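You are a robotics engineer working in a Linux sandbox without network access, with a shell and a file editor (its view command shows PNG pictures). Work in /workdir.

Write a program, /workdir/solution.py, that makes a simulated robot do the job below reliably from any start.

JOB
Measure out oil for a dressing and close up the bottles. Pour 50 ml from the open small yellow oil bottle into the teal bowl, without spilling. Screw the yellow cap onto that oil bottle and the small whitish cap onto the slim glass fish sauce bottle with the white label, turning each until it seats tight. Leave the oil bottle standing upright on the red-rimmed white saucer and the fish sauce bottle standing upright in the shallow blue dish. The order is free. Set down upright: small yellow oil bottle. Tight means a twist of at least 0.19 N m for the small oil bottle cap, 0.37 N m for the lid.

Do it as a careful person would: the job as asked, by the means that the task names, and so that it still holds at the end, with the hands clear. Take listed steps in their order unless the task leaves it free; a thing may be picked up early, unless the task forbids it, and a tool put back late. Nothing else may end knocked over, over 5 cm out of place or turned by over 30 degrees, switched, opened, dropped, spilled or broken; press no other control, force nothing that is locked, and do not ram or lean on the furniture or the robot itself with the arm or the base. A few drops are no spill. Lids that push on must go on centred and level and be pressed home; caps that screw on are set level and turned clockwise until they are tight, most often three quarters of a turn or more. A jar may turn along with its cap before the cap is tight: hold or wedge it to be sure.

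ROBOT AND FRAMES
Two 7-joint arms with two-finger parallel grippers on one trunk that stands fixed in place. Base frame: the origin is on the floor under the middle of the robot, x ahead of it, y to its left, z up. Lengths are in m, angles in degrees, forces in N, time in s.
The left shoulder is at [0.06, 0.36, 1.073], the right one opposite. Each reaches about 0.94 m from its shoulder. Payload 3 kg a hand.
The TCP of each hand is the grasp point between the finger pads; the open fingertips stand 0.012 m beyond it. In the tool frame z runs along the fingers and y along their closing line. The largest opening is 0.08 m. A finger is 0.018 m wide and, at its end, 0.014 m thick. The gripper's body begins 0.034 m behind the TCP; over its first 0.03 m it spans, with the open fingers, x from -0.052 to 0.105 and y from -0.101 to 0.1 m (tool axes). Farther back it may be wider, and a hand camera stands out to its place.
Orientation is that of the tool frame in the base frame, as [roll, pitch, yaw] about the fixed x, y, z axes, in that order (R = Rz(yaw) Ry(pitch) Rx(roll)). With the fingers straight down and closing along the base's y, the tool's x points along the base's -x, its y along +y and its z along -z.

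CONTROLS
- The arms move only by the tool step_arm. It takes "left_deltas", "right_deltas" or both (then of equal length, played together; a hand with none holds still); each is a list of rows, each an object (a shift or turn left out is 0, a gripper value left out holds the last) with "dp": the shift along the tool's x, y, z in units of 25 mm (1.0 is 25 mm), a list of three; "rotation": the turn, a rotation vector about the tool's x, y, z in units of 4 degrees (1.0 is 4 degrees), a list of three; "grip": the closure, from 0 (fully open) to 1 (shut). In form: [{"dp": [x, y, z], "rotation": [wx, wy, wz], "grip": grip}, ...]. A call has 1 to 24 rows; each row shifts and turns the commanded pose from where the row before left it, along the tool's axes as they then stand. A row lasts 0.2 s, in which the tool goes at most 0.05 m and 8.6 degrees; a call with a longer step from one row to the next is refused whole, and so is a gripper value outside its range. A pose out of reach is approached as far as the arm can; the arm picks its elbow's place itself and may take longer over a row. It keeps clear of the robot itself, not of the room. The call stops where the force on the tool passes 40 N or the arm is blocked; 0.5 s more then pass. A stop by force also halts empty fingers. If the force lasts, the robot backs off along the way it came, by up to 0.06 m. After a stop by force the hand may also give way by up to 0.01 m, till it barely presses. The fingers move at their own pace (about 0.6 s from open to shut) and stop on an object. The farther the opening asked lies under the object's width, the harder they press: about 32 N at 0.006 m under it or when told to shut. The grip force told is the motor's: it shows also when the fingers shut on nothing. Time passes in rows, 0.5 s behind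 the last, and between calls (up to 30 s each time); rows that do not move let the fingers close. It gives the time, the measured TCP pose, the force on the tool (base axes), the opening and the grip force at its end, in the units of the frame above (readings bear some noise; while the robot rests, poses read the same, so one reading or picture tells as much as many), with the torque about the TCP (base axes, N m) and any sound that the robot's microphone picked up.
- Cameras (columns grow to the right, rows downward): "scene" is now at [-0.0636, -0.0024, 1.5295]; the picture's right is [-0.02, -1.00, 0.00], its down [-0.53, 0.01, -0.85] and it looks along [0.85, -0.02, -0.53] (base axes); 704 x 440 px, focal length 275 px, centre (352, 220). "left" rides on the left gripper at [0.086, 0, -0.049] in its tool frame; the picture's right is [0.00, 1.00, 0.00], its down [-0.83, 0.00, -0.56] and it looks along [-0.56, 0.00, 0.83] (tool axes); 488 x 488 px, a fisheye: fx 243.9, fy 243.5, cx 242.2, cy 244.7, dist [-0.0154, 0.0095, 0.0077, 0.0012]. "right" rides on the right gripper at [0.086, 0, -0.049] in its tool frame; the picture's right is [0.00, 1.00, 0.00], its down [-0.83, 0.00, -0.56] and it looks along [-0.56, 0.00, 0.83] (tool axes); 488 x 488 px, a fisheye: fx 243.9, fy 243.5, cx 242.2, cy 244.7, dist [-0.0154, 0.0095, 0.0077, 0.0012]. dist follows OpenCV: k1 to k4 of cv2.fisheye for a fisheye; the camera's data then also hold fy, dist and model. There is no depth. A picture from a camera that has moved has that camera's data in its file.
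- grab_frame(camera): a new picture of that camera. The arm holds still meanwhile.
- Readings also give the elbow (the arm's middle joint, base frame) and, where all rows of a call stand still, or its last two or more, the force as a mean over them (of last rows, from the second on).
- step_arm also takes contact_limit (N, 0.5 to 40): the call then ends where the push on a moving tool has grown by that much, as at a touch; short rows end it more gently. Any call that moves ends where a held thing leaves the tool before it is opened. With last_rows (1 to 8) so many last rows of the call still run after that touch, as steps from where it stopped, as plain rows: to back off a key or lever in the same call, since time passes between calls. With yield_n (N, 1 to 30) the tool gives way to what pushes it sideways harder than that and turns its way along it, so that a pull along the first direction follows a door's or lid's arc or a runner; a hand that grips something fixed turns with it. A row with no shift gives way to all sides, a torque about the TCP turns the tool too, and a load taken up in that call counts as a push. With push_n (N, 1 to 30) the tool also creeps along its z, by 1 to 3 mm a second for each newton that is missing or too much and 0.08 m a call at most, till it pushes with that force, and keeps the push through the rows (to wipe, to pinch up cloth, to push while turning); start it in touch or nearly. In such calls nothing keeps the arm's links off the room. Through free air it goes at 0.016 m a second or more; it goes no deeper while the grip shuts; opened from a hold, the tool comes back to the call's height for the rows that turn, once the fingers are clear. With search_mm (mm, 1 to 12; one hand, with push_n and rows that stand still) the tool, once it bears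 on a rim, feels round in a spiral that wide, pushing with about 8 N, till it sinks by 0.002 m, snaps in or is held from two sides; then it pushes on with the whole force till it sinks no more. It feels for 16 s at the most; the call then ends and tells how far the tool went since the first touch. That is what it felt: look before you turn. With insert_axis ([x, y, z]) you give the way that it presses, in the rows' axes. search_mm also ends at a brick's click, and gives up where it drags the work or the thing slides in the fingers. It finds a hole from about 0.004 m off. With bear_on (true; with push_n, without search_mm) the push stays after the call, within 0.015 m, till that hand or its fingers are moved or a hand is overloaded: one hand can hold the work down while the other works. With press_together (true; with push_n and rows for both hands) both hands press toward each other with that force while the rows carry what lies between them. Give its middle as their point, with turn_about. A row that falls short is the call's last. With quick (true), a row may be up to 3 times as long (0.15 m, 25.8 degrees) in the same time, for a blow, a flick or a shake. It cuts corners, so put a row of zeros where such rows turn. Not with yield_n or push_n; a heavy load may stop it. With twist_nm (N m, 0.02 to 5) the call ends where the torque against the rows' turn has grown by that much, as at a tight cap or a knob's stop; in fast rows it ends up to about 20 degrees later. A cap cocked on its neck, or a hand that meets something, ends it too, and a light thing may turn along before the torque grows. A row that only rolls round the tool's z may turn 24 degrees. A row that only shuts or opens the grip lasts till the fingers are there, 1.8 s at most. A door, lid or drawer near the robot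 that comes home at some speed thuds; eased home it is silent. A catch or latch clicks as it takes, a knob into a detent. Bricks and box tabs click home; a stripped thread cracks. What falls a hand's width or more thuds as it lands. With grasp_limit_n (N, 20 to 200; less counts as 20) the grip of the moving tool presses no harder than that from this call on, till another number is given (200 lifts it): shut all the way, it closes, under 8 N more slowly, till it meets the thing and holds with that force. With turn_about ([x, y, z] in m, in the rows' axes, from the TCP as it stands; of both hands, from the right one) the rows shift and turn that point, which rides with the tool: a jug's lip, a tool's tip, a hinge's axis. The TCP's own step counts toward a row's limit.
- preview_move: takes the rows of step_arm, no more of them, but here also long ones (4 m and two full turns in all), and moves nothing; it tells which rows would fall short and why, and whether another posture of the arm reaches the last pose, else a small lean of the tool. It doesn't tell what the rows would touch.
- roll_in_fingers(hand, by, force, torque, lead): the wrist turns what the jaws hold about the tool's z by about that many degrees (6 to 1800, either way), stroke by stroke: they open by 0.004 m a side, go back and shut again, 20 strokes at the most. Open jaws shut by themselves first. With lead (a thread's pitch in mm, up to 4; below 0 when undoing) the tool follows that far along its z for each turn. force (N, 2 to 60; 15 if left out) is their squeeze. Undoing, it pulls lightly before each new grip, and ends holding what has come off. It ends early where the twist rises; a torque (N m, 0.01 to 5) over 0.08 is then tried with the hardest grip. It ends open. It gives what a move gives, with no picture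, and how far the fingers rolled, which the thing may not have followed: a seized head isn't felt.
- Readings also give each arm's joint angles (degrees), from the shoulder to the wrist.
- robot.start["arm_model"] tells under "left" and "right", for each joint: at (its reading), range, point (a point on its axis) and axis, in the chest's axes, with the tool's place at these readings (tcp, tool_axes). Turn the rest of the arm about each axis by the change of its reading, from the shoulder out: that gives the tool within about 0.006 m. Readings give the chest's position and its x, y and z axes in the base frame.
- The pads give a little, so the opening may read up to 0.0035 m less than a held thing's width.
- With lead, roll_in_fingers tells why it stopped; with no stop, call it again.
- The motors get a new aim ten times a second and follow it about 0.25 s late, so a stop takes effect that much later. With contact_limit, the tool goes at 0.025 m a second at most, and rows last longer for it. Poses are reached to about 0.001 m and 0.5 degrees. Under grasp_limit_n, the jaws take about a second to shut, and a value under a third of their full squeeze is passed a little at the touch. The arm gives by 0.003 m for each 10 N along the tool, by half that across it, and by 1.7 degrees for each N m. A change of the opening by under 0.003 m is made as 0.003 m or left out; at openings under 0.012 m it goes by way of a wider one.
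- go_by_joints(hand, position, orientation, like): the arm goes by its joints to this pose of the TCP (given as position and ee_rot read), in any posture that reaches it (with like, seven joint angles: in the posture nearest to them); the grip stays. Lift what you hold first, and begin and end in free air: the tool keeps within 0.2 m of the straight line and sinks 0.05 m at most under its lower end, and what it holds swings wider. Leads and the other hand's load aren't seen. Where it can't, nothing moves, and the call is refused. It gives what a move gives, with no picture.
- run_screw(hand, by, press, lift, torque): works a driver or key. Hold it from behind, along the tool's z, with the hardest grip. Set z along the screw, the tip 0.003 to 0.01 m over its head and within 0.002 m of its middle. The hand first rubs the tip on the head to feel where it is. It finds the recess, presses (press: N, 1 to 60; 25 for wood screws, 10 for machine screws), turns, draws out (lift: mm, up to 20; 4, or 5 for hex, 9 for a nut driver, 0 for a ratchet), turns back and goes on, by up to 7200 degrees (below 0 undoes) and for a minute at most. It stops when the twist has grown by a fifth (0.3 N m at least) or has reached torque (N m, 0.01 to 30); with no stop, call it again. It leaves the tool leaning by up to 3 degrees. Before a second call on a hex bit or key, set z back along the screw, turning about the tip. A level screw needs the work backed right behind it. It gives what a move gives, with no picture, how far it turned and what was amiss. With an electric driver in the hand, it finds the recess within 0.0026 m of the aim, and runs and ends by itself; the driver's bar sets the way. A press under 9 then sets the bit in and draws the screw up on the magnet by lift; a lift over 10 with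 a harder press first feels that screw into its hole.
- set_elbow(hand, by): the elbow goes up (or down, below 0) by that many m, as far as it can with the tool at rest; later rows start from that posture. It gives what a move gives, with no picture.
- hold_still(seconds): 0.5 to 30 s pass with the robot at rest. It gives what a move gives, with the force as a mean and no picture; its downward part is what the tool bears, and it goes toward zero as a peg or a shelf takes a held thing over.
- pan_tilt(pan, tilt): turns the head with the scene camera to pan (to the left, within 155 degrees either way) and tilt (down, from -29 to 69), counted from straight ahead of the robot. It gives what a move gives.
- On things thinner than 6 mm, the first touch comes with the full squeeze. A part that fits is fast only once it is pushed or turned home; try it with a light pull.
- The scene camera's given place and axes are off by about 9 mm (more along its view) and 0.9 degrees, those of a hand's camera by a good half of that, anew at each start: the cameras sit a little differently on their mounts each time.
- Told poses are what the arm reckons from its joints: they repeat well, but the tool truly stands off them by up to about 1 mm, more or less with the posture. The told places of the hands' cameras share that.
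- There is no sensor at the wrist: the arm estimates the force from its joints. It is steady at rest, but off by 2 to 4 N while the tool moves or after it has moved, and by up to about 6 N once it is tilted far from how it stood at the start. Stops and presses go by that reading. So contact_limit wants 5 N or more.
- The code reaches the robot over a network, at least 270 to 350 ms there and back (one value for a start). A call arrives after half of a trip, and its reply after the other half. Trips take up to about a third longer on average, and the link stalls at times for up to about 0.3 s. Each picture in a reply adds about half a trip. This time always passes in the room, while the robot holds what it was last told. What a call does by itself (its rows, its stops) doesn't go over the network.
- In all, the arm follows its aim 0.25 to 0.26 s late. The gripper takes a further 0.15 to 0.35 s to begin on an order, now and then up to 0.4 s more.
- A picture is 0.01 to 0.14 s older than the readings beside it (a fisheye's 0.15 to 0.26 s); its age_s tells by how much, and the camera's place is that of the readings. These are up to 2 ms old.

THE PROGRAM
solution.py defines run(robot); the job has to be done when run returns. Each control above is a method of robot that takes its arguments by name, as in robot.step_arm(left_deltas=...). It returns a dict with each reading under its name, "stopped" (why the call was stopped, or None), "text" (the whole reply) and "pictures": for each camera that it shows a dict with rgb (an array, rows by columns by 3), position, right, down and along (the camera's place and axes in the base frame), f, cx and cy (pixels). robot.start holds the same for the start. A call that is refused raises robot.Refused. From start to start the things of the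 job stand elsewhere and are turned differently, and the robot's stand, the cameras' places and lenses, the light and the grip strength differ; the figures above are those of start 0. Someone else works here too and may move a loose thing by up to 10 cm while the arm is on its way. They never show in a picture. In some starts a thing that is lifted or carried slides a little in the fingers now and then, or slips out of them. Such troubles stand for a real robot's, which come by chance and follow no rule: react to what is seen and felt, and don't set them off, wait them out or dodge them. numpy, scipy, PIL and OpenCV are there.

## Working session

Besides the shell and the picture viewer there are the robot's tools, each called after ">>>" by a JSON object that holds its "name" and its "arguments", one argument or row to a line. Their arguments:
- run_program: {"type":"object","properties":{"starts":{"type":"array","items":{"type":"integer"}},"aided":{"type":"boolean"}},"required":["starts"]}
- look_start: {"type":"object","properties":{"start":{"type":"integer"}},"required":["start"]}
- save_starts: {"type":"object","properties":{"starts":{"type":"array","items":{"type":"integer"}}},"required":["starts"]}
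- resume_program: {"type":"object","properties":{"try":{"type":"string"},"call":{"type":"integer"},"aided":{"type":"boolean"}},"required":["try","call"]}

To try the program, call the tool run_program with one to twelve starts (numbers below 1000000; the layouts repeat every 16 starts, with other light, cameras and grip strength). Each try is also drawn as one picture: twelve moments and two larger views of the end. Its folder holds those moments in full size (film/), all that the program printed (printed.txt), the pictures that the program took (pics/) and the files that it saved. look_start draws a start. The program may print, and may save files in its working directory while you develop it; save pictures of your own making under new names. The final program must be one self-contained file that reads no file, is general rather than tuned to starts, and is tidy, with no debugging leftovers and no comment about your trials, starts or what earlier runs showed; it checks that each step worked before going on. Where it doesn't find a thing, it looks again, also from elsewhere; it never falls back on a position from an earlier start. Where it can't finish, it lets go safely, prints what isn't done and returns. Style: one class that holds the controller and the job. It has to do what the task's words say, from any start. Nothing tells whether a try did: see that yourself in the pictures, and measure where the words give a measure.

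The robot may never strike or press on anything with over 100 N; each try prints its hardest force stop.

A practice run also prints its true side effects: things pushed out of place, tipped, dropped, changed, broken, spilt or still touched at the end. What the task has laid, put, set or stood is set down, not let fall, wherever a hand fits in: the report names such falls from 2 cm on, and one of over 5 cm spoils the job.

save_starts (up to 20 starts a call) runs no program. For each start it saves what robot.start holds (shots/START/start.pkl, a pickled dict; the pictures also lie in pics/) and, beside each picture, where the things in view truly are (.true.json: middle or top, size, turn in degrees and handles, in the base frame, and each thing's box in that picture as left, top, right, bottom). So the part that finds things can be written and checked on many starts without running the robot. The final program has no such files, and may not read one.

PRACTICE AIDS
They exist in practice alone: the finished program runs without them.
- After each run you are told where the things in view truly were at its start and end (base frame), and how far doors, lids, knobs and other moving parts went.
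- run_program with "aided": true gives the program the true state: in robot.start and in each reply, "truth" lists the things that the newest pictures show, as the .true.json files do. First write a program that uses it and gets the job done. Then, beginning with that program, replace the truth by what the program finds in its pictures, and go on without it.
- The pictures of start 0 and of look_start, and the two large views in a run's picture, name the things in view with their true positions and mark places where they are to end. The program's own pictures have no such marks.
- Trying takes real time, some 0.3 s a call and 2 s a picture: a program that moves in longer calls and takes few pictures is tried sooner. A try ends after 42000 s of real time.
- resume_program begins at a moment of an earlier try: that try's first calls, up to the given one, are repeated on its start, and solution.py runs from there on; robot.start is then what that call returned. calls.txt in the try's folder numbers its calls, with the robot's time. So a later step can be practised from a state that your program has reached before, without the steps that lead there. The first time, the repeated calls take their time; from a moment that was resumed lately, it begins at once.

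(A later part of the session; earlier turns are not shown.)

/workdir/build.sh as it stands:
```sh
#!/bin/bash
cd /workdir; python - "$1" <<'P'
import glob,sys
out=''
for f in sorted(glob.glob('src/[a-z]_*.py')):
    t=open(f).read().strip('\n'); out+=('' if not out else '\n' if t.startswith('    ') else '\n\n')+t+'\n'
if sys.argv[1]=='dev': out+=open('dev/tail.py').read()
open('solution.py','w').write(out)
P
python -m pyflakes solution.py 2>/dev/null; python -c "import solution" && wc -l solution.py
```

```bash
cd /workdir; ./build.sh dev; cat dev/common.py dev/replay.py dev/t25.py dev/t15.py dev/par.sh dev/lg.sh; ls runs | tail -30; ls runs/011_start6/pics | tail -5; df -h . | tail -1
```

```text
1573 solution.py
import sys,glob,json,pickle,re,numpy as np,cv2
np.set_printoptions(precision=4,suppress=True,linewidth=200)
src=''.join(open(f).read()+'\n' for f in sorted(glob.glob('/workdir/src/[a-z]_*.py')))
exec(compile(src,'/tmp/all_src.py','exec'))
import linecache; linecache.cache['/tmp/all_src.py']=(len(src),None,src.splitlines(True),'/tmp/all_src.py')
from cam import loadpic,save
def shot(s):
    d=pickle.load(open(f'/workdir/shots/{s}/start.pkl','rb'))
    T={}
    for c in ('scene','left','right'):
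        for t in json.load(open(f'/workdir/shots/{s}/pics/000_{c}.true.json'))['things']: T[t['name']]=t
    return d,T
def grid_show(ims,cols,f='/tmp/m.png'):
    H=max(i.shape[0] for i in ims);W=max(i.shape[1] for i in ims)
    out=np.zeros(((len(ims)+cols-1)//cols*H,cols*W,3),np.uint8)
    for k,i in enumerate(ims):
        if i.ndim==2: i=np.dstack([i]*3)
        out[k//cols*H:k//cols*H+i.shape[0],k%cols*W:k%cols*W+i.shape[1]]=i
    cv2.imwrite(f,out[:,:,::-1])
from common import *
import types,os
from devjob import TN
LAY=pickle.load(open('/workdir/dev/layouts.pkl','rb'))
def true_places(l):
    P,n,dist=LAY[l%16]; P=dict(P); T={}; side=np.cross(UP,n)
    for q in (l%16,l%16+16): T.update(shot(q)[1])
    for k in TN:
        if TN[k] in T: P[k]=at_height(T[TN[k]]['centre'],COUNTER)
    if 'lid' not in T: P['sauce cap']=P['oil cap']-0.039*n-0.33*side
    return P
def records(run):
    out=[]
    with open(f'/workdir/runs/{run}/views.pkl','rb') as f:
        try:
            while 1: out.append(pickle.load(f))
        except EOFError: pass
    fs=sorted((f for f in glob.glob(f'/workdir/runs/{run}/pics/*.png') if '/000_' not in f),key=lambda f:int(os.path.basename(f).split('_')[0]))
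    for r,f in zip(out,fs): r['file']=f
    return out
def job_at(r):
    j=Job.__new__(Job); vars(j).update({k:(v.copy() if hasattr(v,'copy') else v) for k,v in r.items()}); return j
def pic_of(r):
    j=job_at(r); j.call=lambda *a,**k:{'pictures':{r['camera']:loadpic(r['file'])}}; return j.view(r['camera'])
from replay import *
# all close fits of the sauce bottle in runs
for run in sys.argv[1:]:
    out=[]
    for r in records(run):
        if 'locate' in r['stack'] and gap(r['places']['sauce'],r['state'][r['camera']+'_position'])<0.11 and abs(r['state'][r['camera']+'_ee_rot'][1])>60:
            f,sh=fit_place(pic_of(r),'sauce',r['places']['sauce']); out.append('%.0f,%.0f %.2f'%(*(1000*(f-r['T']['sauce']['centre'] if r['T'] else f))[:2],sh))
    print(run,' | '.join(out))
from common import *
import time,types
LAY=pickle.load(open('/workdir/dev/layouts.pkl','rb'))
def mkjob(l):
    d,T=shot(l%16); P,n,dist=LAY[l%16]; side=np.cross(UP,n); P={k:v.copy() for k,v in P.items()}
    u0=P['oil cap']@side
    P['sauce cap']=(dist+0.067)*n+(u0-0.33)*side+COUNTER*UP
    if l>=16:
        r=np.random.default_rng(l); k=list(SHAPES)[r.integers(7)]; p0=P[k]
        while 1:
            P[k]=p0+r.uniform(.04,.1)*towards(r.uniform(0,360))
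            if all(gap(P[a],P[k])>RADIUS[a]+RADIUS[k]+0.02 for a in P if a!=k) and RADIUS[k]<P[k]@n-dist<max(0.3-RADIUS[k],p0@n-dist) and P[k]@side>u0-0.57+RADIUS[k]: break
    j=Job(types.SimpleNamespace(start=d)); j.places=P; j.inward=n; j.edge=dist; j.missing=set(); j.choose_rests(); j.what=k if l>=16 else ''; return j
def show(j,p):
    return '%s%.0f>%.0f %.2f/%.1f'%(p['hand'][0],p['heading']-heading_of(j.inward),p.get('end',p.get('direction'))-heading_of(j.inward),p['rating'],p['cost'])
def play(j,stop=99):
    line=''
    for k in range(min(stop,12)):
        if not j.to_do: break
        try: st=j.next_step()
        except RuntimeError: line+=' FAIL '+str([a+b for a,b in j.to_do]); break
        f=st.func.__name__; name,p=st.args[:2]
        if f=='pour': line+=' |pour '+show(j,p); j.to_do.remove(('pour',name))
        elif f=='cap': line+=f" |cap {name[0]} {p['grip']['hand'][0]}%.0f %.2f"%(p['grip']['heading']-heading_of(j.inward),p['rating']); j.to_do.remove(('cap',name)); del j.places[CAP[name]]; j.caps_on.add(name)
        elif f=='carry':
            line+=f" |{'put' if len(st.args)>2 else 'MOVE'} {name[0]} "+show(j,p); j.places[name]=p['target']
            if len(st.args)>2: j.to_do.remove(('stand',name))
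        else: line+=f" |SHIFT {name} %.2f"%p['rating']; j.places[name]=p['target']
    return line.replace('0.','.')
if __name__=='__main__':
  for l in map(int,sys.argv[1:]):
    j=mkjob(l); t0=time.time(); print(l,j.what+play(j),'%.0fs'%(time.time()-t0),flush=True)
#!/bin/bash
# par.sh script args... : two processes
s=$1; shift; a=(); b=(); i=0; for x in "$@"; do if ((i%2)); then b+=($x); else a+=($x); fi; ((i++)); done
export OMP_NUM_THREADS=1 OPENBLAS_NUM_THREADS=1
python $s "${a[@]}" > /tmp/a.txt 2>&1 & python $s "${b[@]}" > /tmp/b.txt 2>&1; wait; cat /tmp/a.txt /tmp/b.txt
#!/bin/bash
# lg.sh run from-pattern [lines]
sed -n "/$2/,\$p" /workdir/runs/$1/log.txt | grep -v ' pic ' | sed -E "s/q \[[^]]*, (-?[0-9]+)\]/q7 \1/; s/step_ //; s/stopped in row/row/; s/\((left|right) hand\)//; s/; the commanded pose.*//; s/[][',{}]//g; s/ w[0-9]+//; s/the force on the tool changed by as much as was asked/touch/; s/ +/ /g" | cut -c1-${4:-230} | head -${3:-40}
009_start48
009_start64
009_start80
009_start96
010_start1
010_start17
010_start22
010_start23
010_start33
010_start38
010_start39
010_start49
010_start55
010_start6
010_start7
010_start71
011_start4
011_start6
012_start11
012_start12
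012_start13
012_start15
012_start17
012_start19
012_start2
012_start21
012_start24
012_start26
012_start30
012_start4
697_left.png
698_right.json
698_right.png
699_right.json
699_right.png
/dev/vda        252G  2.1G   80G   3% /
```

>>> {"name": "run_program", "arguments": {
  "starts": [0,1,2,3,4,5,6,7,8,9,12,14],
  "aided": true
}}

```text
start 0: the program ran to its end; ended at 690 s after 486 calls; force stops 0; side effects: none; picture: runs/013_start0/film.png
truly, at the start (base frame, m): fish sauce bottle middle [0.726, -0.148, 1.004], turned 133.0 degrees; shallow dish middle [0.702, -0.275, 0.935], turned -84.0 degrees; small oil bottle middle [0.784, 0.139, 1.043], turned -130.0 degrees; cheese bowl middle [0.815, -0.03, 0.948], turned -95.0 degrees; saucer middle [0.757, 0.45, 0.927], turned -124.0 degrees; lid middle [0.635, -0.15, 0.929], turned -95.0 degrees
truly, at the end (base frame, m): fish sauce bottle middle [0.704, -0.279, 1.008], turned 127.0 degrees; shallow dish middle [0.702, -0.275, 0.935], turned -84.0 degrees; small oil bottle middle [0.756, 0.452, 1.047], turned -108.0 degrees; cheese bowl middle [0.815, -0.03, 0.948], turned -95.0 degrees; saucer middle [0.757, 0.45, 0.927], turned -124.0 degrees; small oil bottle cap middle [0.756, 0.452, 1.166], turned -140.0 degrees; lid middle [0.704, -0.279, 1.087], turned 119.0 degrees
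truly, parts that move: blender pulse button slides from 0 (shut) to 4 (open) mm: -0 at the start, -0 to -0 on the way, -0 at the end; blender high button slides from 0 (shut) to 4 (open) mm: -0 at the start, -0 to -0 on the way, -0 at the end; blender medium button slides from 0 (shut) to 4 (open) mm: -0 at the start, -0 to -0 on the way, -0 at the end; blender low button slides from 0 (shut) to 4 (open) mm: -0 at the start, -0 to -0 on the way, -0 at the end; blender off button slides from 0 (shut) to 4 (open) mm: -0 at the start, -0 to -0 on the way, -0 at the end; blender rotor turns from 0 (shut) to 360 (open) degrees: -0 at the start, -0 to -0 on the way, -0 at the end; igniter button slides from 0 (shut) to 4 (open) mm: -0 at the start, -0 to -0 on the way, -0 at the end; back left burner knob turns from 0 (shut) to 180 (open) degrees: 0 at the start, 0 to 0 on the way, 0 at the end
48

start 1: the program ran to its end; ended at 393 s after 267 calls; force stops 0; side effects: none; picture: runs/013_start1/film.png
truly, at the start (base frame, m): fish sauce bottle middle [0.623, -0.043, 1.004], turned 110.0 degrees; shallow dish middle [0.687, -0.32, 0.935], turned 140.0 degrees; small oil bottle middle [0.835, 0.169, 1.043], turned 11.0 degrees; cheese bowl middle [0.844, -0.04, 0.948], turned -95.0 degrees; saucer middle [0.843, 0.361, 0.927], turned -127.0 degrees
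truly, at the end (base frame, m): fish sauce bottle middle [0.624, -0.042, 1.004], turned 115.0 degrees; shallow dish middle [0.687, -0.32, 0.935], turned 140.0 degrees; small oil bottle middle [0.837, 0.168, 1.043], turned 16.0 degrees; cheese bowl middle [0.844, -0.04, 0.948], turned -95.0 degrees; saucer middle [0.843, 0.361, 0.927], turned -127.0 degrees
truly, parts that move: blender high button slides from 0 (shut) to 4 (open) mm: -0 at the start, -0 to -0 on the way, -0 at the end; back left burner knob turns from 0 (shut) to 180 (open) degrees: 0 at the start, 0 to 0 on the way, 0 at the end; front left burner knob turns from 0 (shut) to 180 (open) degrees: 0 at the start, 0 to 0 on the way, 0 at the end; oven knob turns from 0 (shut) to 240 (open) degrees: 0 at the start, 0 to 0 on the way, 0 at the end
56 capoil standoil standsauce

start 2: the program ran to its end; ended at 717 s after 504 calls; force stops 0; side effects: small oil broken; picture: runs/013_start2/film.png
truly, at the start (base frame, m): fish sauce bottle middle [0.633, -0.029, 1.004], turned 2.0 degrees; shallow dish middle [0.818, -0.28, 0.935], turned 66.0 degrees; small oil bottle middle [0.817, 0.15, 1.043], turned 25.0 degrees; cheese bowl middle [0.802, -0.024, 0.948], turned -131.0 degrees; saucer middle [0.733, 0.399, 0.927], turned 85.0 degrees; lid middle [0.674, -0.112, 0.929], turned -92.0 degrees; small oil bottle cap middle [0.727, 0.217, 0.927], turned -92.0 degrees
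truly, at the end (base frame, m): fish sauce bottle middle [0.82, -0.276, 1.008], turned -25.0 degrees; shallow dish middle [0.818, -0.28, 0.935], turned 66.0 degrees; small oil bottle middle [0.728, 0.396, 1.047], turned 28.0 degrees; cheese bowl middle [0.802, -0.024, 0.948], turned -131.0 degrees; saucer middle [0.733, 0.399, 0.927], turned 85.0 degrees; small oil bottle cap middle [0.728, 0.396, 1.166], turned -151.0 degrees
truly, parts that move: back left burner knob turns from 0 (shut) to 180 (open) degrees: 0 at the start, 0 to 0 on the way, 0 at the end; front left burner knob turns from 0 (shut) to 180 (open) degrees: 0 at the start, 0 to 0 on the way, 0 at the end; oven knob turns from 0 (shut) to 240 (open) degrees: 0 at the start, 0 to 0 on the way, 0 at the end; blender pulse button slides from 0 (shut) to 4 (open) mm: -0 at the start, -0 to -0 on the way, -0 at the end; blender high button slides from 0 (shut) to 4 (open) mm: -0 at the start, -0 to -0 on the way, -0 at the end; blender medium button slides from 0 (shut) to 4 (open) mm: -0 at the start, -0 to -0 on the way, -0 at the end; blender low button slides from 0 (shut) to 4 (open) mm: -0 at the start, -0 to -0 on the way, -0 at the end; blender off button slides from 0 (shut) to 4 (open) mm: -0 at the start, -0 to -0 on the way, -0 at the end
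52 standsauce

start 3: the program ran to its end; ended at 679 s after 465 calls; force stops 0; side effects: none; picture: runs/013_start3/film.png
truly, at the start (base frame, m): fish sauce bottle middle [0.815, -0.049, 1.004], turned -98.0 degrees; shallow dish middle [0.888, -0.236, 0.935], turned -27.0 degrees; small oil bottle middle [0.687, 0.14, 1.043], turned 96.0 degrees; cheese bowl middle [0.86, 0.06, 0.948], turned -84.0 degrees; saucer middle [0.924, 0.457, 0.927], turned 115.0 degrees
truly, at the end (base frame, m): fish sauce bottle middle [0.892, -0.238, 1.008], turned -121.0 degrees; shallow dish middle [0.888, -0.236, 0.935], turned -27.0 degrees; small oil bottle middle [0.92, 0.458, 1.047], turned 131.0 degrees; cheese bowl middle [0.86, 0.06, 0.948], turned -84.0 degrees; saucer middle [0.924, 0.457, 0.927], turned 115.0 degrees
truly, parts that move: blender pulse button slides from 0 (shut) to 4 (open) mm: -0 at the start, -0 to -0 on the way, -0 at the end; blender high button slides from 0 (shut) to 4 (open) mm: -0 at the start, -0 to -0 on the way, -0 at the end; blender medium button slides from 0 (shut) to 4 (open) mm: -0 at the start, -0 to -0 on the way, -0 at the end; blender rotor turns from 0 (shut) to 360 (open) degrees: -0 at the start, -0 to -0 on the way, -0 at the end; blender low button slides from 0 (shut) to 4 (open) mm: -0 at the start, -0 to -0 on the way, -0 at the end; blender off button slides from 0 (shut) to 4 (open) mm: -0 at the start, -0 to -0 on the way, -0 at the end; igniter button slides from 0 (shut) to 4 (open) mm: -0 at the start, -0 to -0 on the way, -0 at the end; back left burner knob turns from 0 (shut) to 180 (open) degrees: 0 at the start, 0 to 0 on the way, 0 at the end
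52

start 4: the program ran to its end; ended at 904 s after 615 calls; force stops 0; side effects: none; picture: runs/013_start4/film.png
truly, at the start (base frame, m): fish sauce bottle middle [0.625, -0.229, 1.004], turned -83.0 degrees; shallow dish middle [0.814, -0.201, 0.935], turned 130.0 degrees; small oil bottle middle [0.787, 0.186, 1.043], turned -78.0 degrees; cheese bowl middle [0.807, 0.047, 0.948], turned -86.0 degrees; saucer middle [0.624, 0.559, 0.927], turned 38.0 degrees; small oil bottle cap middle [0.662, 0.231, 0.927], turned -86.0 degrees; tall tub lid middle [0.998, 0.167, 1.196], turned -86.0 degrees; lid middle [0.648, -0.101, 0.929], turned -86.0 degrees; small blue glass middle [0.999, 0.283, 1.514], turned -86.0 degrees
truly, at the end (base frame, m): fish sauce bottle middle [0.817, -0.201, 1.008], turned -113.0 degrees; shallow dish middle [0.814, -0.201, 0.935], turned 130.0 degrees; small oil bottle middle [0.624, 0.56, 1.047], turned -72.0 degrees; cheese bowl middle [0.807, 0.047, 0.948], turned -86.0 degrees; saucer middle [0.624, 0.559, 0.927], turned 38.0 degrees; small oil bottle cap middle [0.624, 0.56, 1.166], turned -142.0 degrees
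truly, parts that move: igniter button slides from 0 (shut) to 4 (open) mm: -0 at the start, -0 to -0 on the way, -0 at the end; back left burner knob turns from 0 (shut) to 180 (open) degrees: 0 at the start, 0 to 0 on the way, 0 at the end; front left burner knob turns from 0 (shut) to 180 (open) degrees: 0 at the start, 0 to 0 on the way, 0 at the end; blender pulse button slides from 0 (shut) to 4 (open) mm: -0 at the start, -0 to -0 on the way, -0 at the end; blender high button slides from 0 (shut) to 4 (open) mm: -0 at the start, -0 to -0 on the way, -0 at the end; blender medium button slides from 0 (shut) to 4 (open) mm: -0 at the start, -0 to -0 on the way, -0 at the end; blender low button slides from 0 (shut) to 4 (open) mm: -0 at the start, -0 to -0 on the way, -0 at the end; blender off button slides from 0 (shut) to 4 (open) mm: -0 at the start, -0 to -0 on the way, -0 at the end
51

start 5: the program ran to its end; ended at 1503 s after 1008 calls; force stops 0; side effects: small oil is still touched; picture: runs/013_start5/film.png
truly, at the start (base frame, m): fish sauce bottle middle [0.621, -0.296, 1.004], turned 97.0 degrees; shallow dish middle [0.797, -0.278, 0.935], turned -83.0 degrees; small oil bottle middle [0.666, 0.057, 1.043], turned -161.0 degrees; cheese bowl middle [0.836, 0.071, 0.948], turned 0.0 degrees; saucer middle [0.832, 0.481, 0.927], turned -64.0 degrees
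truly, at the end (base frame, m): fish sauce bottle middle [0.621, -0.296, 1.004], turned 97.0 degrees; shallow dish middle [0.797, -0.278, 0.935], turned -83.0 degrees; small oil bottle middle [0.68, 0.068, 1.083], turned -160.0 degrees; cheese bowl middle [0.836, 0.071, 0.948], turned 0.0 degrees; saucer middle [0.832, 0.481, 0.927], turned -64.0 degrees; small oil bottle cap middle [0.723, 0.163, 0.927], turned -97.0 degrees; lid middle [0.646, -0.16, 0.929], turned -97.0 degrees; tall plastic tub middle [1.041, 0.036, 1.056], turned -97.0 degrees; tall tub lid middle [1.041, 0.036, 1.196], turned -97.0 degrees; annatto tub middle [1.039, -0.16, 1.163], turned -97.0 degrees; annatto tub lid middle [1.039, -0.16, 1.191], turned -97.0 degrees
42 pouroil capoil standoil capsauce standsauce

start 6: the program ran to its end; ended at 568 s after 402 calls; force stops 0; side effects: none; picture: runs/013_start6/film.png
truly, at the start (base frame, m): fish sauce bottle middle [0.632, 0.049, 1.004], turned -89.0 degrees; shallow dish middle [0.783, -0.232, 0.935], turned 146.0 degrees; small oil bottle middle [0.817, 0.132, 1.043], turned -73.0 degrees; cheese bowl middle [0.825, -0.045, 0.948], turned 86.0 degrees; saucer middle [0.797, 0.45, 0.927], turned 89.0 degrees; lid middle [0.639, -0.143, 0.929], turned -91.0 degrees
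truly, at the end (base frame, m): fish sauce bottle middle [0.784, -0.228, 1.008], turned -112.0 degrees; shallow dish middle [0.783, -0.232, 0.935], turned 146.0 degrees; small oil bottle middle [0.799, 0.452, 1.047], turned -64.0 degrees; cheese bowl middle [0.825, -0.045, 0.948], turned 86.0 degrees; saucer middle [0.797, 0.45, 0.927], turned 89.0 degrees; small oil bottle cap middle [0.799, 0.452, 1.166], turned -144.0 degrees
truly, parts that move: igniter button slides from 0 (shut) to 4 (open) mm: -0 at the start, -0 to -0 on the way, -0 at the end; back left burner knob turns from 0 (shut) to 180 (open) degrees: 0 at the start, 0 to 0 on the way, 0 at the end; front left burner knob turns from 0 (shut) to 180 (open) degrees: 0 at the start, 0 to 0 on the way, 0 at the end; blender pulse button slides from 0 (shut) to 4 (open) mm: -0 at the start, -0 to -0 on the way, -0 at the end; blender high button slides from 0 (shut) to 4 (open) mm: -0 at the start, -0 to -0 on the way, -0 at the end; blender medium button slides from 0 (shut) to 4 (open) mm: -0 at the start, -0 to -0 on the way, -0 at the end; blender low button slides from 0 (shut) to 4 (open) mm: -0 at the start, -0 to -0 on the way, -0 at the end; blender off button slides from 0 (shut) to 4 (open) mm: -0 at the start, -0 to -0 on the way, -0 at the end
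50

start 7: the program ran to its end; ended at 849 s after 594 calls; force stops 0; side effects: none; picture: runs/013_start7/film.png
truly, at the start (base frame, m): fish sauce bottle middle [0.657, -0.108, 1.004], turned -85.0 degrees; shallow dish middle [0.797, -0.151, 0.935], turned 32.0 degrees; small oil bottle middle [0.603, 0.102, 1.043], turned -62.0 degrees; cheese bowl middle [0.749, 0.055, 0.948], turned -80.0 degrees; saucer middle [0.74, 0.592, 0.927], turned -158.0 degrees; small oil bottle cap middle [0.644, 0.27, 0.927], turned -88.0 degrees; lid middle [0.618, -0.061, 0.929], turned -88.0 degrees
truly, at the end (base frame, m): fish sauce bottle middle [0.801, -0.131, 1.008], turned -121.0 degrees; shallow dish middle [0.797, -0.15, 0.935], turned 32.0 degrees; small oil bottle middle [0.738, 0.593, 1.047], turned -33.0 degrees; cheese bowl middle [0.749, 0.055, 0.948], turned -80.0 degrees; saucer middle [0.74, 0.592, 0.927], turned -158.0 degrees; small oil bottle cap middle [0.738, 0.593, 1.166], turned -124.0 degrees
truly, parts that move: blender pulse button slides from 0 (shut) to 4 (open) mm: -0 at the start, -0 to -0 on the way, -0 at the end; blender high button slides from 0 (shut) to 4 (open) mm: -0 at the start, -0 to -0 on the way, -0 at the end; blender off button slides from 0 (shut) to 4 (open) mm: -0 at the start, -0 to -0 on the way, -0 at the end; blender rotor turns from 0 (shut) to 360 (open) degrees: -0 at the start, -0 to -0 on the way, -0 at the end; blender medium button slides from 0 (shut) to 4 (open) mm: -0 at the start, -0 to -0 on the way, -0 at the end; blender low button slides from 0 (shut) to 4 (open) mm: -0 at the start, -0 to -0 on the way, -0 at the end; igniter button slides from 0 (shut) to 4 (open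) mm: -0 at the start, -0 to -0 on the way, -0 at the end; back left burner knob turns from 0 (shut) to 180 (open) degrees: 0 at the start, 0 to 0 on the way, 0 at the end
49

start 8: the program ran to its end; ended at 651 s after 442 calls; force stops 0; side effects: none; picture: runs/013_start8/film.png
truly, at the start (base frame, m): fish sauce bottle middle [0.686, -0.105, 1.004], turned 26.0 degrees; shallow dish middle [0.783, -0.289, 0.935], turned 154.0 degrees; small oil bottle middle [0.626, 0.108, 1.043], turned -147.0 degrees; cheese bowl middle [0.788, 0.114, 0.948], turned -71.0 degrees; saucer middle [0.844, 0.508, 0.927], turned 178.0 degrees; small oil bottle cap middle [0.664, 0.206, 0.927], turned -92.0 degrees; lid middle [0.614, -0.123, 0.929], turned -92.0 degrees
truly, at the end (base frame, m): fish sauce bottle middle [0.785, -0.288, 1.008], turned -12.0 degrees; shallow dish middle [0.783, -0.289, 0.935], turned 154.0 degrees; small oil bottle middle [0.844, 0.509, 1.047], turned -108.0 degrees; cheese bowl middle [0.788, 0.114, 0.948], turned -71.0 degrees; saucer middle [0.844, 0.508, 0.927], turned 178.0 degrees; small oil bottle cap middle [0.844, 0.509, 1.166], turned -179.0 degrees; lid middle [0.785, -0.288, 1.087], turned 118.0 degrees
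truly, parts that move: blender pulse button slides from 0 (shut) to 4 (open) mm: -0 at the start, -0 to -0 on the way, -0 at the end; blender high button slides from 0 (shut) to 4 (open) mm: -0 at the start, -0 to -0 on the way, -0 at the end; blender medium button slides from 0 (shut) to 4 (open) mm: -0 at the start, -0 to -0 on the way, -0 at the end; blender low button slides from 0 (shut) to 4 (open) mm: -0 at the start, -0 to -0 on the way, -0 at the end; blender off button slides from 0 (shut) to 4 (open) mm: -0 at the start, -0 to -0 on the way, -0 at the end; blender rotor turns from 0 (shut) to 360 (open) degrees: -0 at the start, -0 to -0 on the way, -0 at the end; igniter button slides from 0 (shut) to 4 (open) mm: -0 at the start, -0 to -0 on the way, -0 at the end; back left burner knob turns from 0 (shut) to 180 (open) degrees: 0 at the start, 0 to 0 on the way, 0 at the end
51

start 9: the program ran to its end; ended at 650 s after 452 calls; force stops 0; side effects: none; picture: runs/013_start9/film.png
truly, at the start (base frame, m): fish sauce bottle middle [0.623, -0.084, 1.004], turned 26.0 degrees; shallow dish middle [0.77, -0.355, 0.935], turned -49.0 degrees; small oil bottle middle [0.794, 0.109, 1.043], turned -140.0 degrees; cheese bowl middle [0.772, -0.082, 0.948], turned -85.0 degrees; saucer middle [0.722, 0.475, 0.927], turned 86.0 degrees
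truly, at the end (base frame, m): fish sauce bottle middle [0.773, -0.351, 1.008], turned -10.0 degrees; shallow dish middle [0.77, -0.355, 0.935], turned -49.0 degrees; small oil bottle middle [0.722, 0.477, 1.047], turned -121.0 degrees; cheese bowl middle [0.772, -0.082, 0.948], turned -85.0 degrees; saucer middle [0.722, 0.475, 0.927], turned 86.0 degrees; small oil bottle cap middle [0.722, 0.477, 1.166], turned 126.0 degrees; lid middle [0.773, -0.351, 1.087], turned -180.0 degrees
truly, parts that move: igniter button slides from 0 (shut) to 4 (open) mm: -0 at the start, -0 to -0 on the way, -0 at the end; back left burner knob turns from 0 (shut) to 180 (open) degrees: 0 at the start, 0 to 0 on the way, 0 at the end; front left burner knob turns from 0 (shut) to 180 (open) degrees: 0 at the start, 0 to 0 on the way, 0 at the end; blender pulse button slides from 0 (shut) to 4 (open) mm: -0 at the start, -0 to -0 on the way, -0 at the end; blender high button slides from 0 (shut) to 4 (open) mm: -0 at the start, -0 to -0 on the way, -0 at the end; blender medium button slides from 0 (shut) to 4 (open) mm: -0 at the start, -0 to -0 on the way, -0 at the end; blender low button slides from 0 (shut) to 4 (open) mm: -0 at the start, -0 to -0 on the way, -0 at the end; blender off button slides from 0 (shut) to 4 (open) mm: -0 at the start, -0 to -0 on the way, -0 at the end
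48

start 12: the program ran to its end; ended at 908 s after 637 calls; force stops 0; side effects: none; picture: runs/013_start12/film.png
truly, at the start (base frame, m): fish sauce bottle middle [0.692, 0.032, 1.004], turned 142.0 degrees; shallow dish middle [0.76, -0.235, 0.935], turned 16.0 degrees; small oil bottle middle [0.665, 0.138, 1.043], turned 145.0 degrees; cheese bowl middle [0.797, 0.063, 0.948], turned -86.0 degrees; saucer middle [0.861, 0.402, 0.927], turned -8.0 degrees; lid middle [0.636, -0.083, 0.929], turned -86.0 degrees; small oil bottle cap middle [0.655, 0.249, 0.927], turned -86.0 degrees
truly, at the end (base frame, m): fish sauce bottle middle [0.64, 0.056, 1.004], turned 141.0 degrees; shallow dish middle [0.76, -0.235, 0.935], turned 16.0 degrees; small oil bottle middle [0.861, 0.402, 1.047], turned 156.0 degrees; cheese bowl middle [0.797, 0.063, 0.948], turned -86.0 degrees; saucer middle [0.861, 0.402, 0.927], turned -8.0 degrees; small oil bottle cap middle [0.861, 0.402, 1.166], turned -129.0 degrees
truly, parts that move: blender pulse button slides from 0 (shut) to 4 (open) mm: -0 at the start, -0 to -0 on the way, -0 at the end; blender high button slides from 0 (shut) to 4 (open) mm: -0 at the start, -0 to -0 on the way, -0 at the end; blender medium button slides from 0 (shut) to 4 (open) mm: -0 at the start, -0 to -0 on the way, -0 at the end; blender low button slides from 0 (shut) to 4 (open) mm: -0 at the start, -0 to -0 on the way, -0 at the end; blender off button slides from 0 (shut) to 4 (open) mm: -0 at the start, -0 to -0 on the way, -0 at the end; blender rotor turns from 0 (shut) to 360 (open) degrees: -0 at the start, -0 to -0 on the way, -0 at the end; back left burner knob turns from 0 (shut) to 180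 (open) degrees: 0 at the start, 0 to 0 on the way, 0 at the end; front left burner knob turns from 0 (shut) to 180 (open) degrees: 0 at the start, 0 to 0 on the way, 0 at the end
50 standsauce

start 14: the program ran to its end; ended at 792 s after 569 calls; force stops 0; side effects: small oil broken; picture: runs/013_start14/film.png
truly, at the start (base frame, m): fish sauce bottle middle [0.588, -0.081, 1.004], turned -93.0 degrees; shallow dish middle [0.79, -0.104, 0.935], turned 71.0 degrees; small oil bottle middle [0.568, 0.171, 1.043], turned -42.0 degrees; cheese bowl middle [0.771, 0.144, 0.948], turned -83.0 degrees; saucer middle [0.803, 0.613, 0.927], turned 43.0 degrees; lid middle [0.618, -0.011, 0.929], turned -83.0 degrees
truly, at the end (base frame, m): fish sauce bottle middle [0.79, -0.103, 1.008], turned -115.0 degrees; shallow dish middle [0.79, -0.104, 0.935], turned 71.0 degrees; small oil bottle middle [0.8, 0.614, 1.047], turned 11.0 degrees; cheese bowl middle [0.771, 0.144, 0.948], turned -83.0 degrees; saucer middle [0.803, 0.613, 0.927], turned 43.0 degrees; small oil bottle cap middle [0.8, 0.614, 1.166], turned -89.0 degrees
truly, parts that move: blender pulse button slides from 0 (shut) to 4 (open) mm: -0 at the start, -0 to -0 on the way, -0 at the end; blender high button slides from 0 (shut) to 4 (open) mm: -0 at the start, -0 to -0 on the way, -0 at the end; blender medium button slides from 0 (shut) to 4 (open) mm: -0 at the start, -0 to -0 on the way, -0 at the end; blender low button slides from 0 (shut) to 4 (open) mm: -0 at the start, -0 to -0 on the way, -0 at the end; blender rotor turns from 0 (shut) to 360 (open) degrees: -0 at the start, -0 to -0 on the way, -0 at the end; blender off button slides from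 0 (shut) to 4 (open) mm: -0 at the start, -0 to -0 on the way, -0 at the end; igniter button slides from 0 (shut) to 4 (open) mm: -0 at the start, -0 to -0 on the way, -0 at the end; back left burner knob turns from 0 (shut) to 180 (open) degrees: 0 at the start, 0 to 0 on the way, 0 at the end
55
```

```bash
cd /workdir; for s in 0 1 2 3 4 6; do echo "== $s"; grep -h 'STEP\|Trouble\|GAUGE\|ROLL\|EXTRA\|END\|ABORT\|REFUSED' runs/013_start$s/log.txt | sed -E "s/.*EXTRA/EXTRA/; s/\} .*/}/; s/'//g; s/; the commanded.*//" | cut -c1-150; done
```

```text
== 0
STEP pour oil () t8 w42 plan 1s {rating: 1.36, hand: left, heading: -55.4, height: 0.1, facing: -55.4, direction: -90.4, cost: 0.02}
GAUGE 533.4 poured 0.0 gain 1.00 None
EXTRA ["stopped in row 18 (left hand): the force on the tool changed by as much as was asked
GAUGE 499.9 poured 33.5 gain 0.99 (533.3587595910136, 34.0)
EXTRA ["stopped in row 18 (left hand): the force on the tool changed by as much as was asked
GAUGE 485.9 poured 47.5 gain 1.02 (499.90610631915945, 13.25935497145042)
STEP carry oil () t112 w1161 plan 2s {rating: 1.43, hand: left, heading: -65.4, height: 0.1, end: -65.4, cost: 0.0}
EXTRA ["stopped in row 18 (left hand): the force on the tool changed by as much as was asked
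STEP cap oil () t164 w1389 plan 0s {rating: 1.11, capper: left, cost: 0.0, heading: 64.6, hand: right, height: 0.11}
EXTRA ["stopped in row 12 (left hand): the force on the tool changed by as much as was asked
EXTRA [stopped in row 3 (left hand): the torque grew by the amount asked
  ROLL 12 z 1.1689 the amount asked
  ROLL 68 z 1.1686 
EXTRA [stopped in row 19 (left hand): the torque grew by the amount asked
  ROLL 165 z 1.1677 the amount asked
EXTRA [stopped in row 6 (left hand): the torque grew by the amount asked
  ROLL 22 z 1.1686 the amount asked
STEP carry oil (saucer,) t283 w1968 plan 0s {rating: 1.1, hand: left, heading: -55.4, height: 0.1, end: -35.4, cost: 0.05}
EXTRA ["stopped in row 19 (left hand): the force on the tool changed by as much as was asked
STEP carry sauce () t360 w2330 plan 9s {rating: 1.6, hand: right, heading: 64.6, height: 0.13, end: 64.6, cost: 0.0}
EXTRA ["stopped in row 18 (right hand): the force on the tool changed by as much as was asked
Trouble: the fish sauce bottle cant be made out where it should be.
STEP cap sauce () t438 w2658 plan 0s {rating: 1.59, capper: right, cost: 0.0, heading: -65.4, hand: left, height: 0.07}
EXTRA ["stopped in row 11 (right hand): the force on the tool changed by as much as was asked
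  ROLL 223 z 1.0883 
EXTRA [stopped in row 5 (right hand): the torque grew by the amount asked
  ROLL 37 z 1.0909 the amount asked
EXTRA [stopped in row 2 (right hand): the torque grew by the amount asked
  ROLL 2 z 1.0914 the amount asked
STEP carry sauce (dish,) t543 w3176 plan 0s {rating: 1.6, hand: right, heading: 64.6, height: 0.13, end: 64.6, cost: 0.0}
Trouble: the fish sauce bottle cant be made out where it should be.
STEP carry sauce (dish,) t614 w3496 plan 0s {rating: 1.6, hand: left, heading: -75.4, height: 0.13, end: -75.4, cost: 0.0}
EXTRA ["stopped in row 18 (left hand): the force on the tool changed by as much as was asked
END t690 w3862
== 1
STEP pour oil () t8 w41 plan 0s {rating: 1.4, hand: left, heading: -55.47, height: 0.1, facing: -55.47, direction: -90.47, cost: 0.05}
GAUGE 566.8 poured 0.0 gain 1.00 None
EXTRA ["stopped in row 18 (left hand): the force on the tool changed by as much as was asked
GAUGE 544.9 poured 21.9 gain 0.80 (566.790324979215, 34.0)
EXTRA ["stopped in row 18 (left hand): the force on the tool changed by as much as was asked
GAUGE 519.5 poured 47.3 gain 0.90 (544.8500673522399, 20.397040271275404)
EXTRA ["stopped in row 18 (left hand): the force on the tool changed by as much as was asked
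GAUGE 510.9 poured 55.9 gain 0.90 (519.4745471245025, 2.6842221452874355)
STEP cap sauce () t150 w1759 plan 1s {rating: 1.6, capper: right, cost: 0.0, heading: -75.47, hand: left, height: 0.07}
EXTRA ["stopped in row 11 (right hand): the force on the tool changed by as much as was asked
  ROLL 226 z 1.0878 
EXTRA [stopped in row 5 (right hand): the torque grew by the amount asked
  ROLL 32 z 1.0911 the amount asked
EXTRA [stopped in row 2 (right hand): the torque grew by the amount asked
  ROLL 2 z 1.0908 the amount asked
STEP carry sauce (dish,) t257 w2297 plan 2s {rating: 1.6, hand: right, heading: 64.53, height: 0.13, end: 44.53, cost: 0.05}
Trouble: the fish sauce bottle cant be made out where it should be.
Trouble: not found: sauce.
Trouble: not found: sauce.
Trouble: not found: sauce.
Trouble: not found: sauce.
ABORT
END t393 w2793
== 2
STEP pour oil () t8 w39 plan 1s {rating: 1.23, hand: left, heading: -62.01, height: 0.1, facing: -62.01, direction: -97.01, cost: 0.01}
GAUGE 490.5 poured 0.0 gain 1.00 None
EXTRA ["stopped in row 17 (left hand): the force on the tool changed by as much as was asked
GAUGE 454.6 poured 35.9 gain 1.03 (490.47576016705233, 34.0)
EXTRA [heard: crack]
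EXTRA ["stopped in row 18 (left hand): the force on the tool changed by as much as was asked
GAUGE 438.7 poured 51.8 gain 1.19 (454.5711469166081, 11.73913978472457)
STEP carry sauce () t110 w1050 plan 5s {rating: 1.6, hand: left, heading: -72.01, height: 0.13, end: -72.01, cost: 0.0}
EXTRA ["stopped in row 18 (left hand): the force on the tool changed by as much as was asked
STEP cap sauce () t165 w1313 plan 1s {rating: 1.28, capper: right, cost: 0.0, heading: -62.01, hand: left, height: 0.07}
EXTRA ["stopped in row 11 (right hand): the force on the tool changed by as much as was asked
  ROLL 222 z 1.0879 
EXTRA [stopped in row 5 (right hand): the torque grew by the amount asked
  ROLL 38 z 1.0900 the amount asked
EXTRA [stopped in row 5 (right hand): the torque grew by the amount asked
  ROLL 16 z 1.0915 the amount asked
STEP carry sauce (dish,) t279 w1985 plan 1s {rating: 1.6, hand: right, heading: 67.99, height: 0.13, end: 47.99, cost: 0.2}
EXTRA ["stopped in row 17 (right hand): the force on the tool changed by as much as was asked
Trouble: the fish sauce bottle cant be made out where it should be.
STEP carry oil () t377 w2512 plan 2s {rating: 1.31, hand: left, heading: -52.01, height: 0.1, end: -52.01, cost: 0.0}
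EXTRA [heard: crack]
EXTRA ["stopped in row 18 (left hand): the force on the tool changed by as much as was asked
STEP cap oil () t427 w2755 plan 0s {rating: 1.11, capper: left, cost: 0.0, heading: 57.99, hand: right, height: 0.11}
EXTRA ["stopped in row 12 (left hand): the force on the tool changed by as much as was asked
  ROLL 223 z 1.1667 
EXTRA [stopped in row 5 (left hand): the torque grew by the amount asked
  ROLL 40 z 1.1688 the amount asked
EXTRA [stopped in row 2 (left hand): the torque grew by the amount asked
  ROLL 1 z 1.1689 the amount asked
STEP carry oil (saucer,) t537 w3334 plan 0s {rating: 1.1, hand: left, heading: 17.99, height: 0.1, end: 27.99, cost: 0.03}
EXTRA ["stopped in row 18 (left hand): the force on the tool changed by as much as was asked
STEP carry sauce (dish,) t614 w3690 plan 0s {rating: 1.6, hand: right, heading: -42.01, height: 0.13, end: -42.01, cost: 0.0}
Trouble: the dish cant be made out where it should be.
Trouble: not found: dish.
Trouble: not found: dish.
Trouble: not found: dish.
Trouble: not found: dish.
ABORT
END t717 w4095
== 3
STEP pour oil () t8 w41 plan 1s {rating: 1.6, hand: left, heading: 15.93, height: 0.1, facing: 15.93, direction: -19.07, cost: 0.03}
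GAUGE 464.9 poured 0.0 gain 1.00 None
EXTRA ["stopped in row 18 (left hand): the force on the tool changed by as much as was asked
GAUGE 430.8 poured 34.1 gain 1.00 (464.8504062887305, 34.0)
EXTRA ["stopped in row 18 (left hand): the force on the tool changed by as much as was asked
GAUGE 413.2 poured 51.7 gain 1.17 (430.7562943111845, 12.861650573921485)
STEP carry oil () t117 w975 plan 1s {rating: 1.6, hand: left, heading: -64.07, height: 0.1, end: -64.07, cost: 0.0}
EXTRA ["stopped in row 18 (left hand): the force on the tool changed by as much as was asked
STEP cap oil () t170 w1223 plan 0s {rating: 1.6, capper: left, cost: 0.0, heading: 75.93, hand: right, height: 0.11}
EXTRA ["stopped in row 12 (left hand): the force on the tool changed by as much as was asked
  ROLL 224 z 1.1663 
EXTRA [stopped in row 5 (left hand): the torque grew by the amount asked
  ROLL 33 z 1.1693 the amount asked
EXTRA [stopped in row 3 (left hand): the torque grew by the amount asked
  ROLL 7 z 1.1685 the amount asked
STEP carry oil (saucer,) t285 w2554 plan 0s {rating: 0.91, hand: left, heading: -54.07, height: 0.1, end: -14.07, cost: 0.1}
EXTRA ["stopped in row 18 (left hand): the force on the tool changed by as much as was asked
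STEP carry sauce () t367 w3450 plan 3s {rating: 1.6, hand: right, heading: 65.93, height: 0.13, end: 65.93, cost: 0.0}
EXTRA ["stopped in row 18 (right hand): the force on the tool changed by as much as was asked
STEP cap sauce () t424 w3661 plan 1s {rating: 1.6, capper: right, cost: 0.0, heading: -84.07, hand: left, height: 0.07}
  ROLL 222 z 1.0886 
EXTRA [stopped in row 5 (right hand): the torque grew by the amount asked
  ROLL 33 z 1.0900 the amount asked
EXTRA [stopped in row 3 (right hand): the torque grew by the amount asked
  ROLL 3 z 1.0903 the amount asked
STEP carry sauce (dish,) t538 w4216 plan 0s {rating: 1.59, hand: right, heading: 65.93, height: 0.13, end: 35.93, cost: 0.07}
Trouble: the dish is no longer where it was.
STEP carry sauce (dish,) t583 w4479 plan 0s {rating: 1.39, hand: right, heading: 65.93, height: 0.13, end: 35.93, cost: 0.07}
Trouble: the dish is no longer where it was.
STEP carry sauce (dish,) t596 w4547 plan 0s {rating: 1.6, hand: right, heading: 65.93, height: 0.13, end: 45.93, cost: 0.05}
END t679 w4950
== 4
STEP carry sauce () t8 w46 plan 4s {rating: 1.6, hand: left, heading: -76.2, height: 0.13, end: -76.2, cost: 0.0}
Trouble: the saucer is no longer where it was.
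STEP carry sauce () t27 w109 plan 4s {rating: 1.6, hand: left, heading: -76.2, height: 0.13, end: -76.2, cost: 0.0}
EXTRA ["stopped in row 17 (left hand): the force on the tool changed by as much as was asked
STEP pour oil () t82 w385 plan 0s {rating: 0.8, hand: left, heading: -46.2, height: 0.1, facing: -46.2, direction: -81.2, cost: 0.03}
GAUGE 515.6 poured 0.0 gain 1.00 None
EXTRA ["stopped in row 18 (left hand): the force on the tool changed by as much as was asked
GAUGE 472.5 poured 43.1 gain 1.13 (515.6000169634517, 34.0)
EXTRA ["stopped in row 18 (left hand): the force on the tool changed by as much as was asked
GAUGE 464.8 poured 50.8 gain 1.13 (472.51427018918343, 6.914253225731727)
STEP cap sauce () t185 w1748 plan 3s {rating: 1.36, capper: right, cost: 0.0, heading: -66.2, hand: left, height: 0.07}
EXTRA ["stopped in row 12 (right hand): the force on the tool changed by as much as was asked
  ROLL 225 z 1.0882 
EXTRA [stopped in row 5 (right hand): the torque grew by the amount asked
  ROLL 28 z 1.0908 the amount asked
EXTRA [stopped in row 2 (right hand): the torque grew by the amount asked
  ROLL 2 z 1.0909 the amount asked
STEP carry sauce (dish,) t296 w2366 plan 3s {rating: 1.6, hand: right, heading: 73.8, height: 0.13, end: 43.8, cost: 0.08}
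EXTRA ["stopped in row 18 (right hand): the force on the tool changed by as much as was asked
Trouble: the fish sauce bottle cant be made out where it should be.
STEP carry oil () t397 w2821 plan 3s {rating: 1.55, hand: left, heading: -46.2, height: 0.1, end: -56.2, cost: 0.17}
EXTRA ["stopped in row 18 (left hand): the force on the tool changed by as much as was asked
STEP cap oil () t450 w3021 plan 0s {rating: 1.43, capper: left, cost: 0.0, heading: 73.8, hand: right, height: 0.11}
EXTRA ["stopped in row 10 (left hand): the force on the tool changed by as much as was asked
EXTRA ["stopped in row 3 (left hand): the force on the tool changed by as much as was asked
EXTRA [the left tool went since the first touch: [0.0006, -0.003, 0.0002]]
EXTRA ["stopped in row 16 (left hand): the force on the tool changed by as much as was asked
Trouble: the oil cap didnt go over the bottles mouth.
STEP cap oil () t566 w3501 plan 0s {rating: 1.48, capper: left, cost: 0.0, heading: 73.8, hand: right, height: 0.11}
EXTRA [stopped in row 5 (left hand): the held thing left the tool
Trouble: the oil cap slipped out of the left hand.
STEP cap oil () t648 w3848 plan 0s {rating: 1.54, capper: left, cost: 0.0, heading: 63.8, hand: right, height: 0.11}
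EXTRA ["stopped in row 11 (left hand): the force on the tool changed by as much as was asked
  ROLL 224 z 1.1662 
EXTRA [stopped in row 5 (left hand): the torque grew by the amount asked
  ROLL 33 z 1.1687 the amount asked
EXTRA [stopped in row 2 (left hand): the torque grew by the amount asked
  ROLL 3 z 1.1688 the amount asked
STEP carry oil (saucer,) t753 w4372 plan 0s {rating: 1.1, hand: left, heading: -56.2, height: 0.1, end: -36.2, cost: 0.05}
EXTRA ["stopped in row 18 (left hand): the force on the tool changed by as much as was asked
STEP carry sauce (dish,) t832 w4710 plan 0s {rating: 1.6, hand: right, heading: -46.2, height: 0.13, end: -46.2, cost: 0.0}
END t904 w4956
== 6
STEP cap sauce () t8 w40 plan 1s {rating: 0.93, capper: right, cost: 0.0, heading: -51.6, hand: left, height: 0.07}
EXTRA ["stopped in row 12 (right hand): the force on the tool changed by as much as was asked
  ROLL 222 z 1.0879 
EXTRA [stopped in row 5 (right hand): the torque grew by the amount asked
  ROLL 32 z 1.0904 the amount asked
EXTRA [stopped in row 3 (right hand): the torque grew by the amount asked
  ROLL 4 z 1.0908 the amount asked
STEP carry sauce (dish,) t120 w590 plan 1s {rating: 1.6, hand: right, heading: 68.4, height: 0.13, end: 48.4, cost: 0.05}
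EXTRA ["stopped in row 18 (right hand): the force on the tool changed by as much as was asked
STEP pour oil () t195 w889 plan 1s {rating: 1.06, hand: right, heading: 8.4, height: 0.1, facing: -31.6, direction: -66.6, cost: 0.17}
GAUGE 536.1 poured 0.0 gain 1.00 None
EXTRA ["stopped in row 18 (right hand): the force on the tool changed by as much as was asked
GAUGE 498.6 poured 37.5 gain 1.05 (536.0717447927759, 34.0)
EXTRA ["stopped in row 18 (right hand): the force on the tool changed by as much as was asked
GAUGE 489.8 poured 46.3 gain 0.95 (498.6087472445175, 10.772941520079765)
EXTRA ["stopped in row 18 (right hand): the force on the tool changed by as much as was asked
GAUGE 486.4 poured 49.7 gain 0.95 (489.76676692921836, 3.6950221364424465)
STEP carry oil () t337 w2230 plan 1s {rating: 1.26, hand: left, heading: -41.6, height: 0.1, end: -61.6, cost: 0.05}
EXTRA ["stopped in row 18 (left hand): the force on the tool changed by as much as was asked
STEP cap oil () t388 w2450 plan 0s {rating: 1.52, capper: left, cost: 0.0, heading: 68.4, hand: right, height: 0.11}
EXTRA ["stopped in row 11 (left hand): the force on the tool changed by as much as was asked
  ROLL 223 z 1.1660 
EXTRA [stopped in row 5 (left hand): the torque grew by the amount asked
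  ROLL 32 z 1.1681 the amount asked
EXTRA [stopped in row 3 (left hand): the torque grew by the amount asked
  ROLL 4 z 1.1689 the amount asked
STEP carry oil (saucer,) t493 w2956 plan 0s {rating: 1.1, hand: left, heading: -61.6, height: 0.1, end: -31.6, cost: 0.07}
EXTRA ["stopped in row 18 (left hand): the force on the tool changed by as much as was asked
END t568 w3259
```

```bash
cd /workdir; cat > dev/sum.sh <<'E'
#!/bin/bash
# sum.sh run starts...
r=$1; shift
for s in "$@"; do echo -n "== $s: "; grep -h 'STEP\|Trouble\|GAUGE\|ROLL\|heard\|END\|ABORT\|REFUSED\|Error\|held thing' /workdir/runs/${r}_start$s/log.txt | sed -E "s/.*heard: ([a-z ,]*).*/HEARD \1/; s/.*held thing.*/LEFT-TOOL/; s/'//g; s/STEP (.*) t([0-9]+) w.*rating: ([0-9.]+).*/\n \1 t\2 r\3/; s/ \(\)//; s/GAUGE ([0-9.]+) poured ([0-9.-]+).*/G\2/; s/ *ROLL (-?[0-9]+) z [0-9.]+ *$/R\1/; s/ *ROLL (-?[0-9]+) z .*/R\1!/; s/Trouble: /T:/; s/fish sauce bottle/sauce/; s/ where it.*//" | cut -c1-90 | tr '\n' '|' | sed 's/||/\n/g; s/|/ /g'; echo; done
E
chmod +x dev/sum.sh; dev/sum.sh 013 5 7 8 9 12 14; ls -l --time-style=full-iso runs/013_start*/log.txt runs/013_start*/pics/000_left.png | awk '{print $7,$9}' | cut -c1-8,19-
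```

```text
== 5:   pour oil t8 r1.5 G0.0 G30.3 G26.6 G24.9 G24.6 G27.1 G27.7 G29.3 T:the oil doesnt run.
 pour oil t337 r1.53 G26.6 G30.2 G31.7 G30.0 G31.3 G29.6 G33.2 G35.3 T:the oil doesnt run.
 pour oil t673 r1.49 G34.5 G35.1 G36.5 G34.5 G37.0 G33.1 G35.6 G37.4 T:the oil doesnt run.
 pour oil t1007 r1.47 G37.9 G37.6 G40.7 G41.1 G39.1 G39.3 G42.5 G39.8 T:the oil doesnt run.
 pour oil t1339 r1.45 G41.2 G43.8 G43.9 G42.4 ABORT END t1503 w11055 
== 7:   pour oil t9 r1.2 G0.0 T:the oil bottle cant be made out
 pour oil t96 r1.19 G32.3 G47.3 G49.1
 cap oil t198 r0.86 R228 R27! R7!
 carry oil (saucer,) t309 r1.1 T:the bowl is no longer
 carry oil (saucer,) t348 r1.1
 carry sauce t428 r1.51
 cap sauce t485 r1.6 R222 R28! R6!
 carry sauce (dish,) t604 r1.33 T:the dish is no longer
 carry sauce (dish,) t652 r1.25 T:the dish is no longer
 carry sauce (dish,) t675 r1.25 T:the sauce cant be made out
 carry sauce (dish,) t775 r1.57 END t849 w4308 
== 8:   pour oil t9 r1.43 G0.0 G29.3 G46.7 G50.7
 carry oil t153 r1.6
 cap oil t208 r0.86 R226 R35! R2!
 carry oil (saucer,) t319 r1.1
 carry sauce t399 r1.6
 cap sauce t459 r1.14 R224 R53! R6!
 carry sauce (dish,) t571 r1.31 END t651 w3906 
== 9:   pour oil t9 r0.9 G0.0 G36.0 G48.0
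 carry sauce t113 r1.6
 cap sauce t171 r1.13 T:the sauce cant be made out
 cap sauce t221 r1.28 R225 R32! R10!
 carry sauce (dish,) t335 r1.42
 carry oil t415 r1.6
 cap oil t467 r1.12 R223 R26! R4!
 carry oil (saucer,) t573 r1.1 END t650 w3708 
== 12:   pour oil t8 r0.83 G0.0 G30.6 G47.4 G49.6
 carry oil t159 r1.49
 cap oil t212 r0.78 R228 R36! R3!
 carry oil (saucer,) t332 r0.76
 carry sauce t410 r1.53
 cap sauce t462 r1.5 R222 R30! R8!
 carry sauce (dish,) t574 r1.6 T:the sauce cant be made out
 carry sauce (dish,) t650 r1.6 T:the sauce cant be made out
 carry sauce (dish,) t719 r1.6 T:the sauce cant be made out
 carry sauce (dish,) t791 r1.6 T:the sauce cant be made out
 carry sauce (dish,) t859 r1.6 T:the sauce cant be made out ABORT END t908 w5257 
== 14:   pour oil t8 r0.97 G0.0 HEARD crack G54.6
 cap oil t75 r0.88 R230 R38! R4!
 carry oil (saucer,) t181 r1.1
 carry sauce t263 r1.6
 cap sauce t319 r1.6 R222 R29! R7!
 carry sauce (dish,) t434 r1.54 T:the sauce cant be made out
 carry sauce (dish,) t505 r1.6 T:the sauce cant be made out
 carry sauce (dish,) t574 r1.6 T:the sauce cant be made out
 carry sauce (dish,) t646 r1.6 T:the sauce cant be made out
 carry sauce (dish,) t716 r1.6 END t792 w4443 
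23:54:48 runs/013_start0/log.txt
00:00:00 runs/013_start0/pics/000_left.png
23:36:09 runs/013_start1/log.txt
00:00:00 runs/013_start1/pics/000_left.png
00:17:13 runs/013_start12/log.txt
00:00:00 runs/013_start12/pics/000_left.png
00:04:30 runs/013_start14/log.txt
00:00:00 runs/013_start14/pics/000_left.png
23:59:27 runs/013_start2/log.txt
00:00:00 runs/013_start2/pics/000_left.png
00:12:09 runs/013_start3/log.txt
00:00:00 runs/013_start3/pics/000_left.png
00:13:49 runs/013_start4/log.txt
00:00:00 runs/013_start4/pics/000_left.png
01:54:42 runs/013_start5/log.txt
00:00:00 runs/013_start5/pics/000_left.png
23:43:57 runs/013_start6/log.txt
00:00:00 runs/013_start6/pics/000_left.png
00:02:12 runs/013_start7/log.txt
00:00:00 runs/013_start7/pics/000_left.png
23:55:32 runs/013_start8/log.txt
00:00:00 runs/013_start8/pics/000_left.png
23:51:23 runs/013_start9/log.txt
00:00:00 runs/013_start9/pics/000_left.png
```

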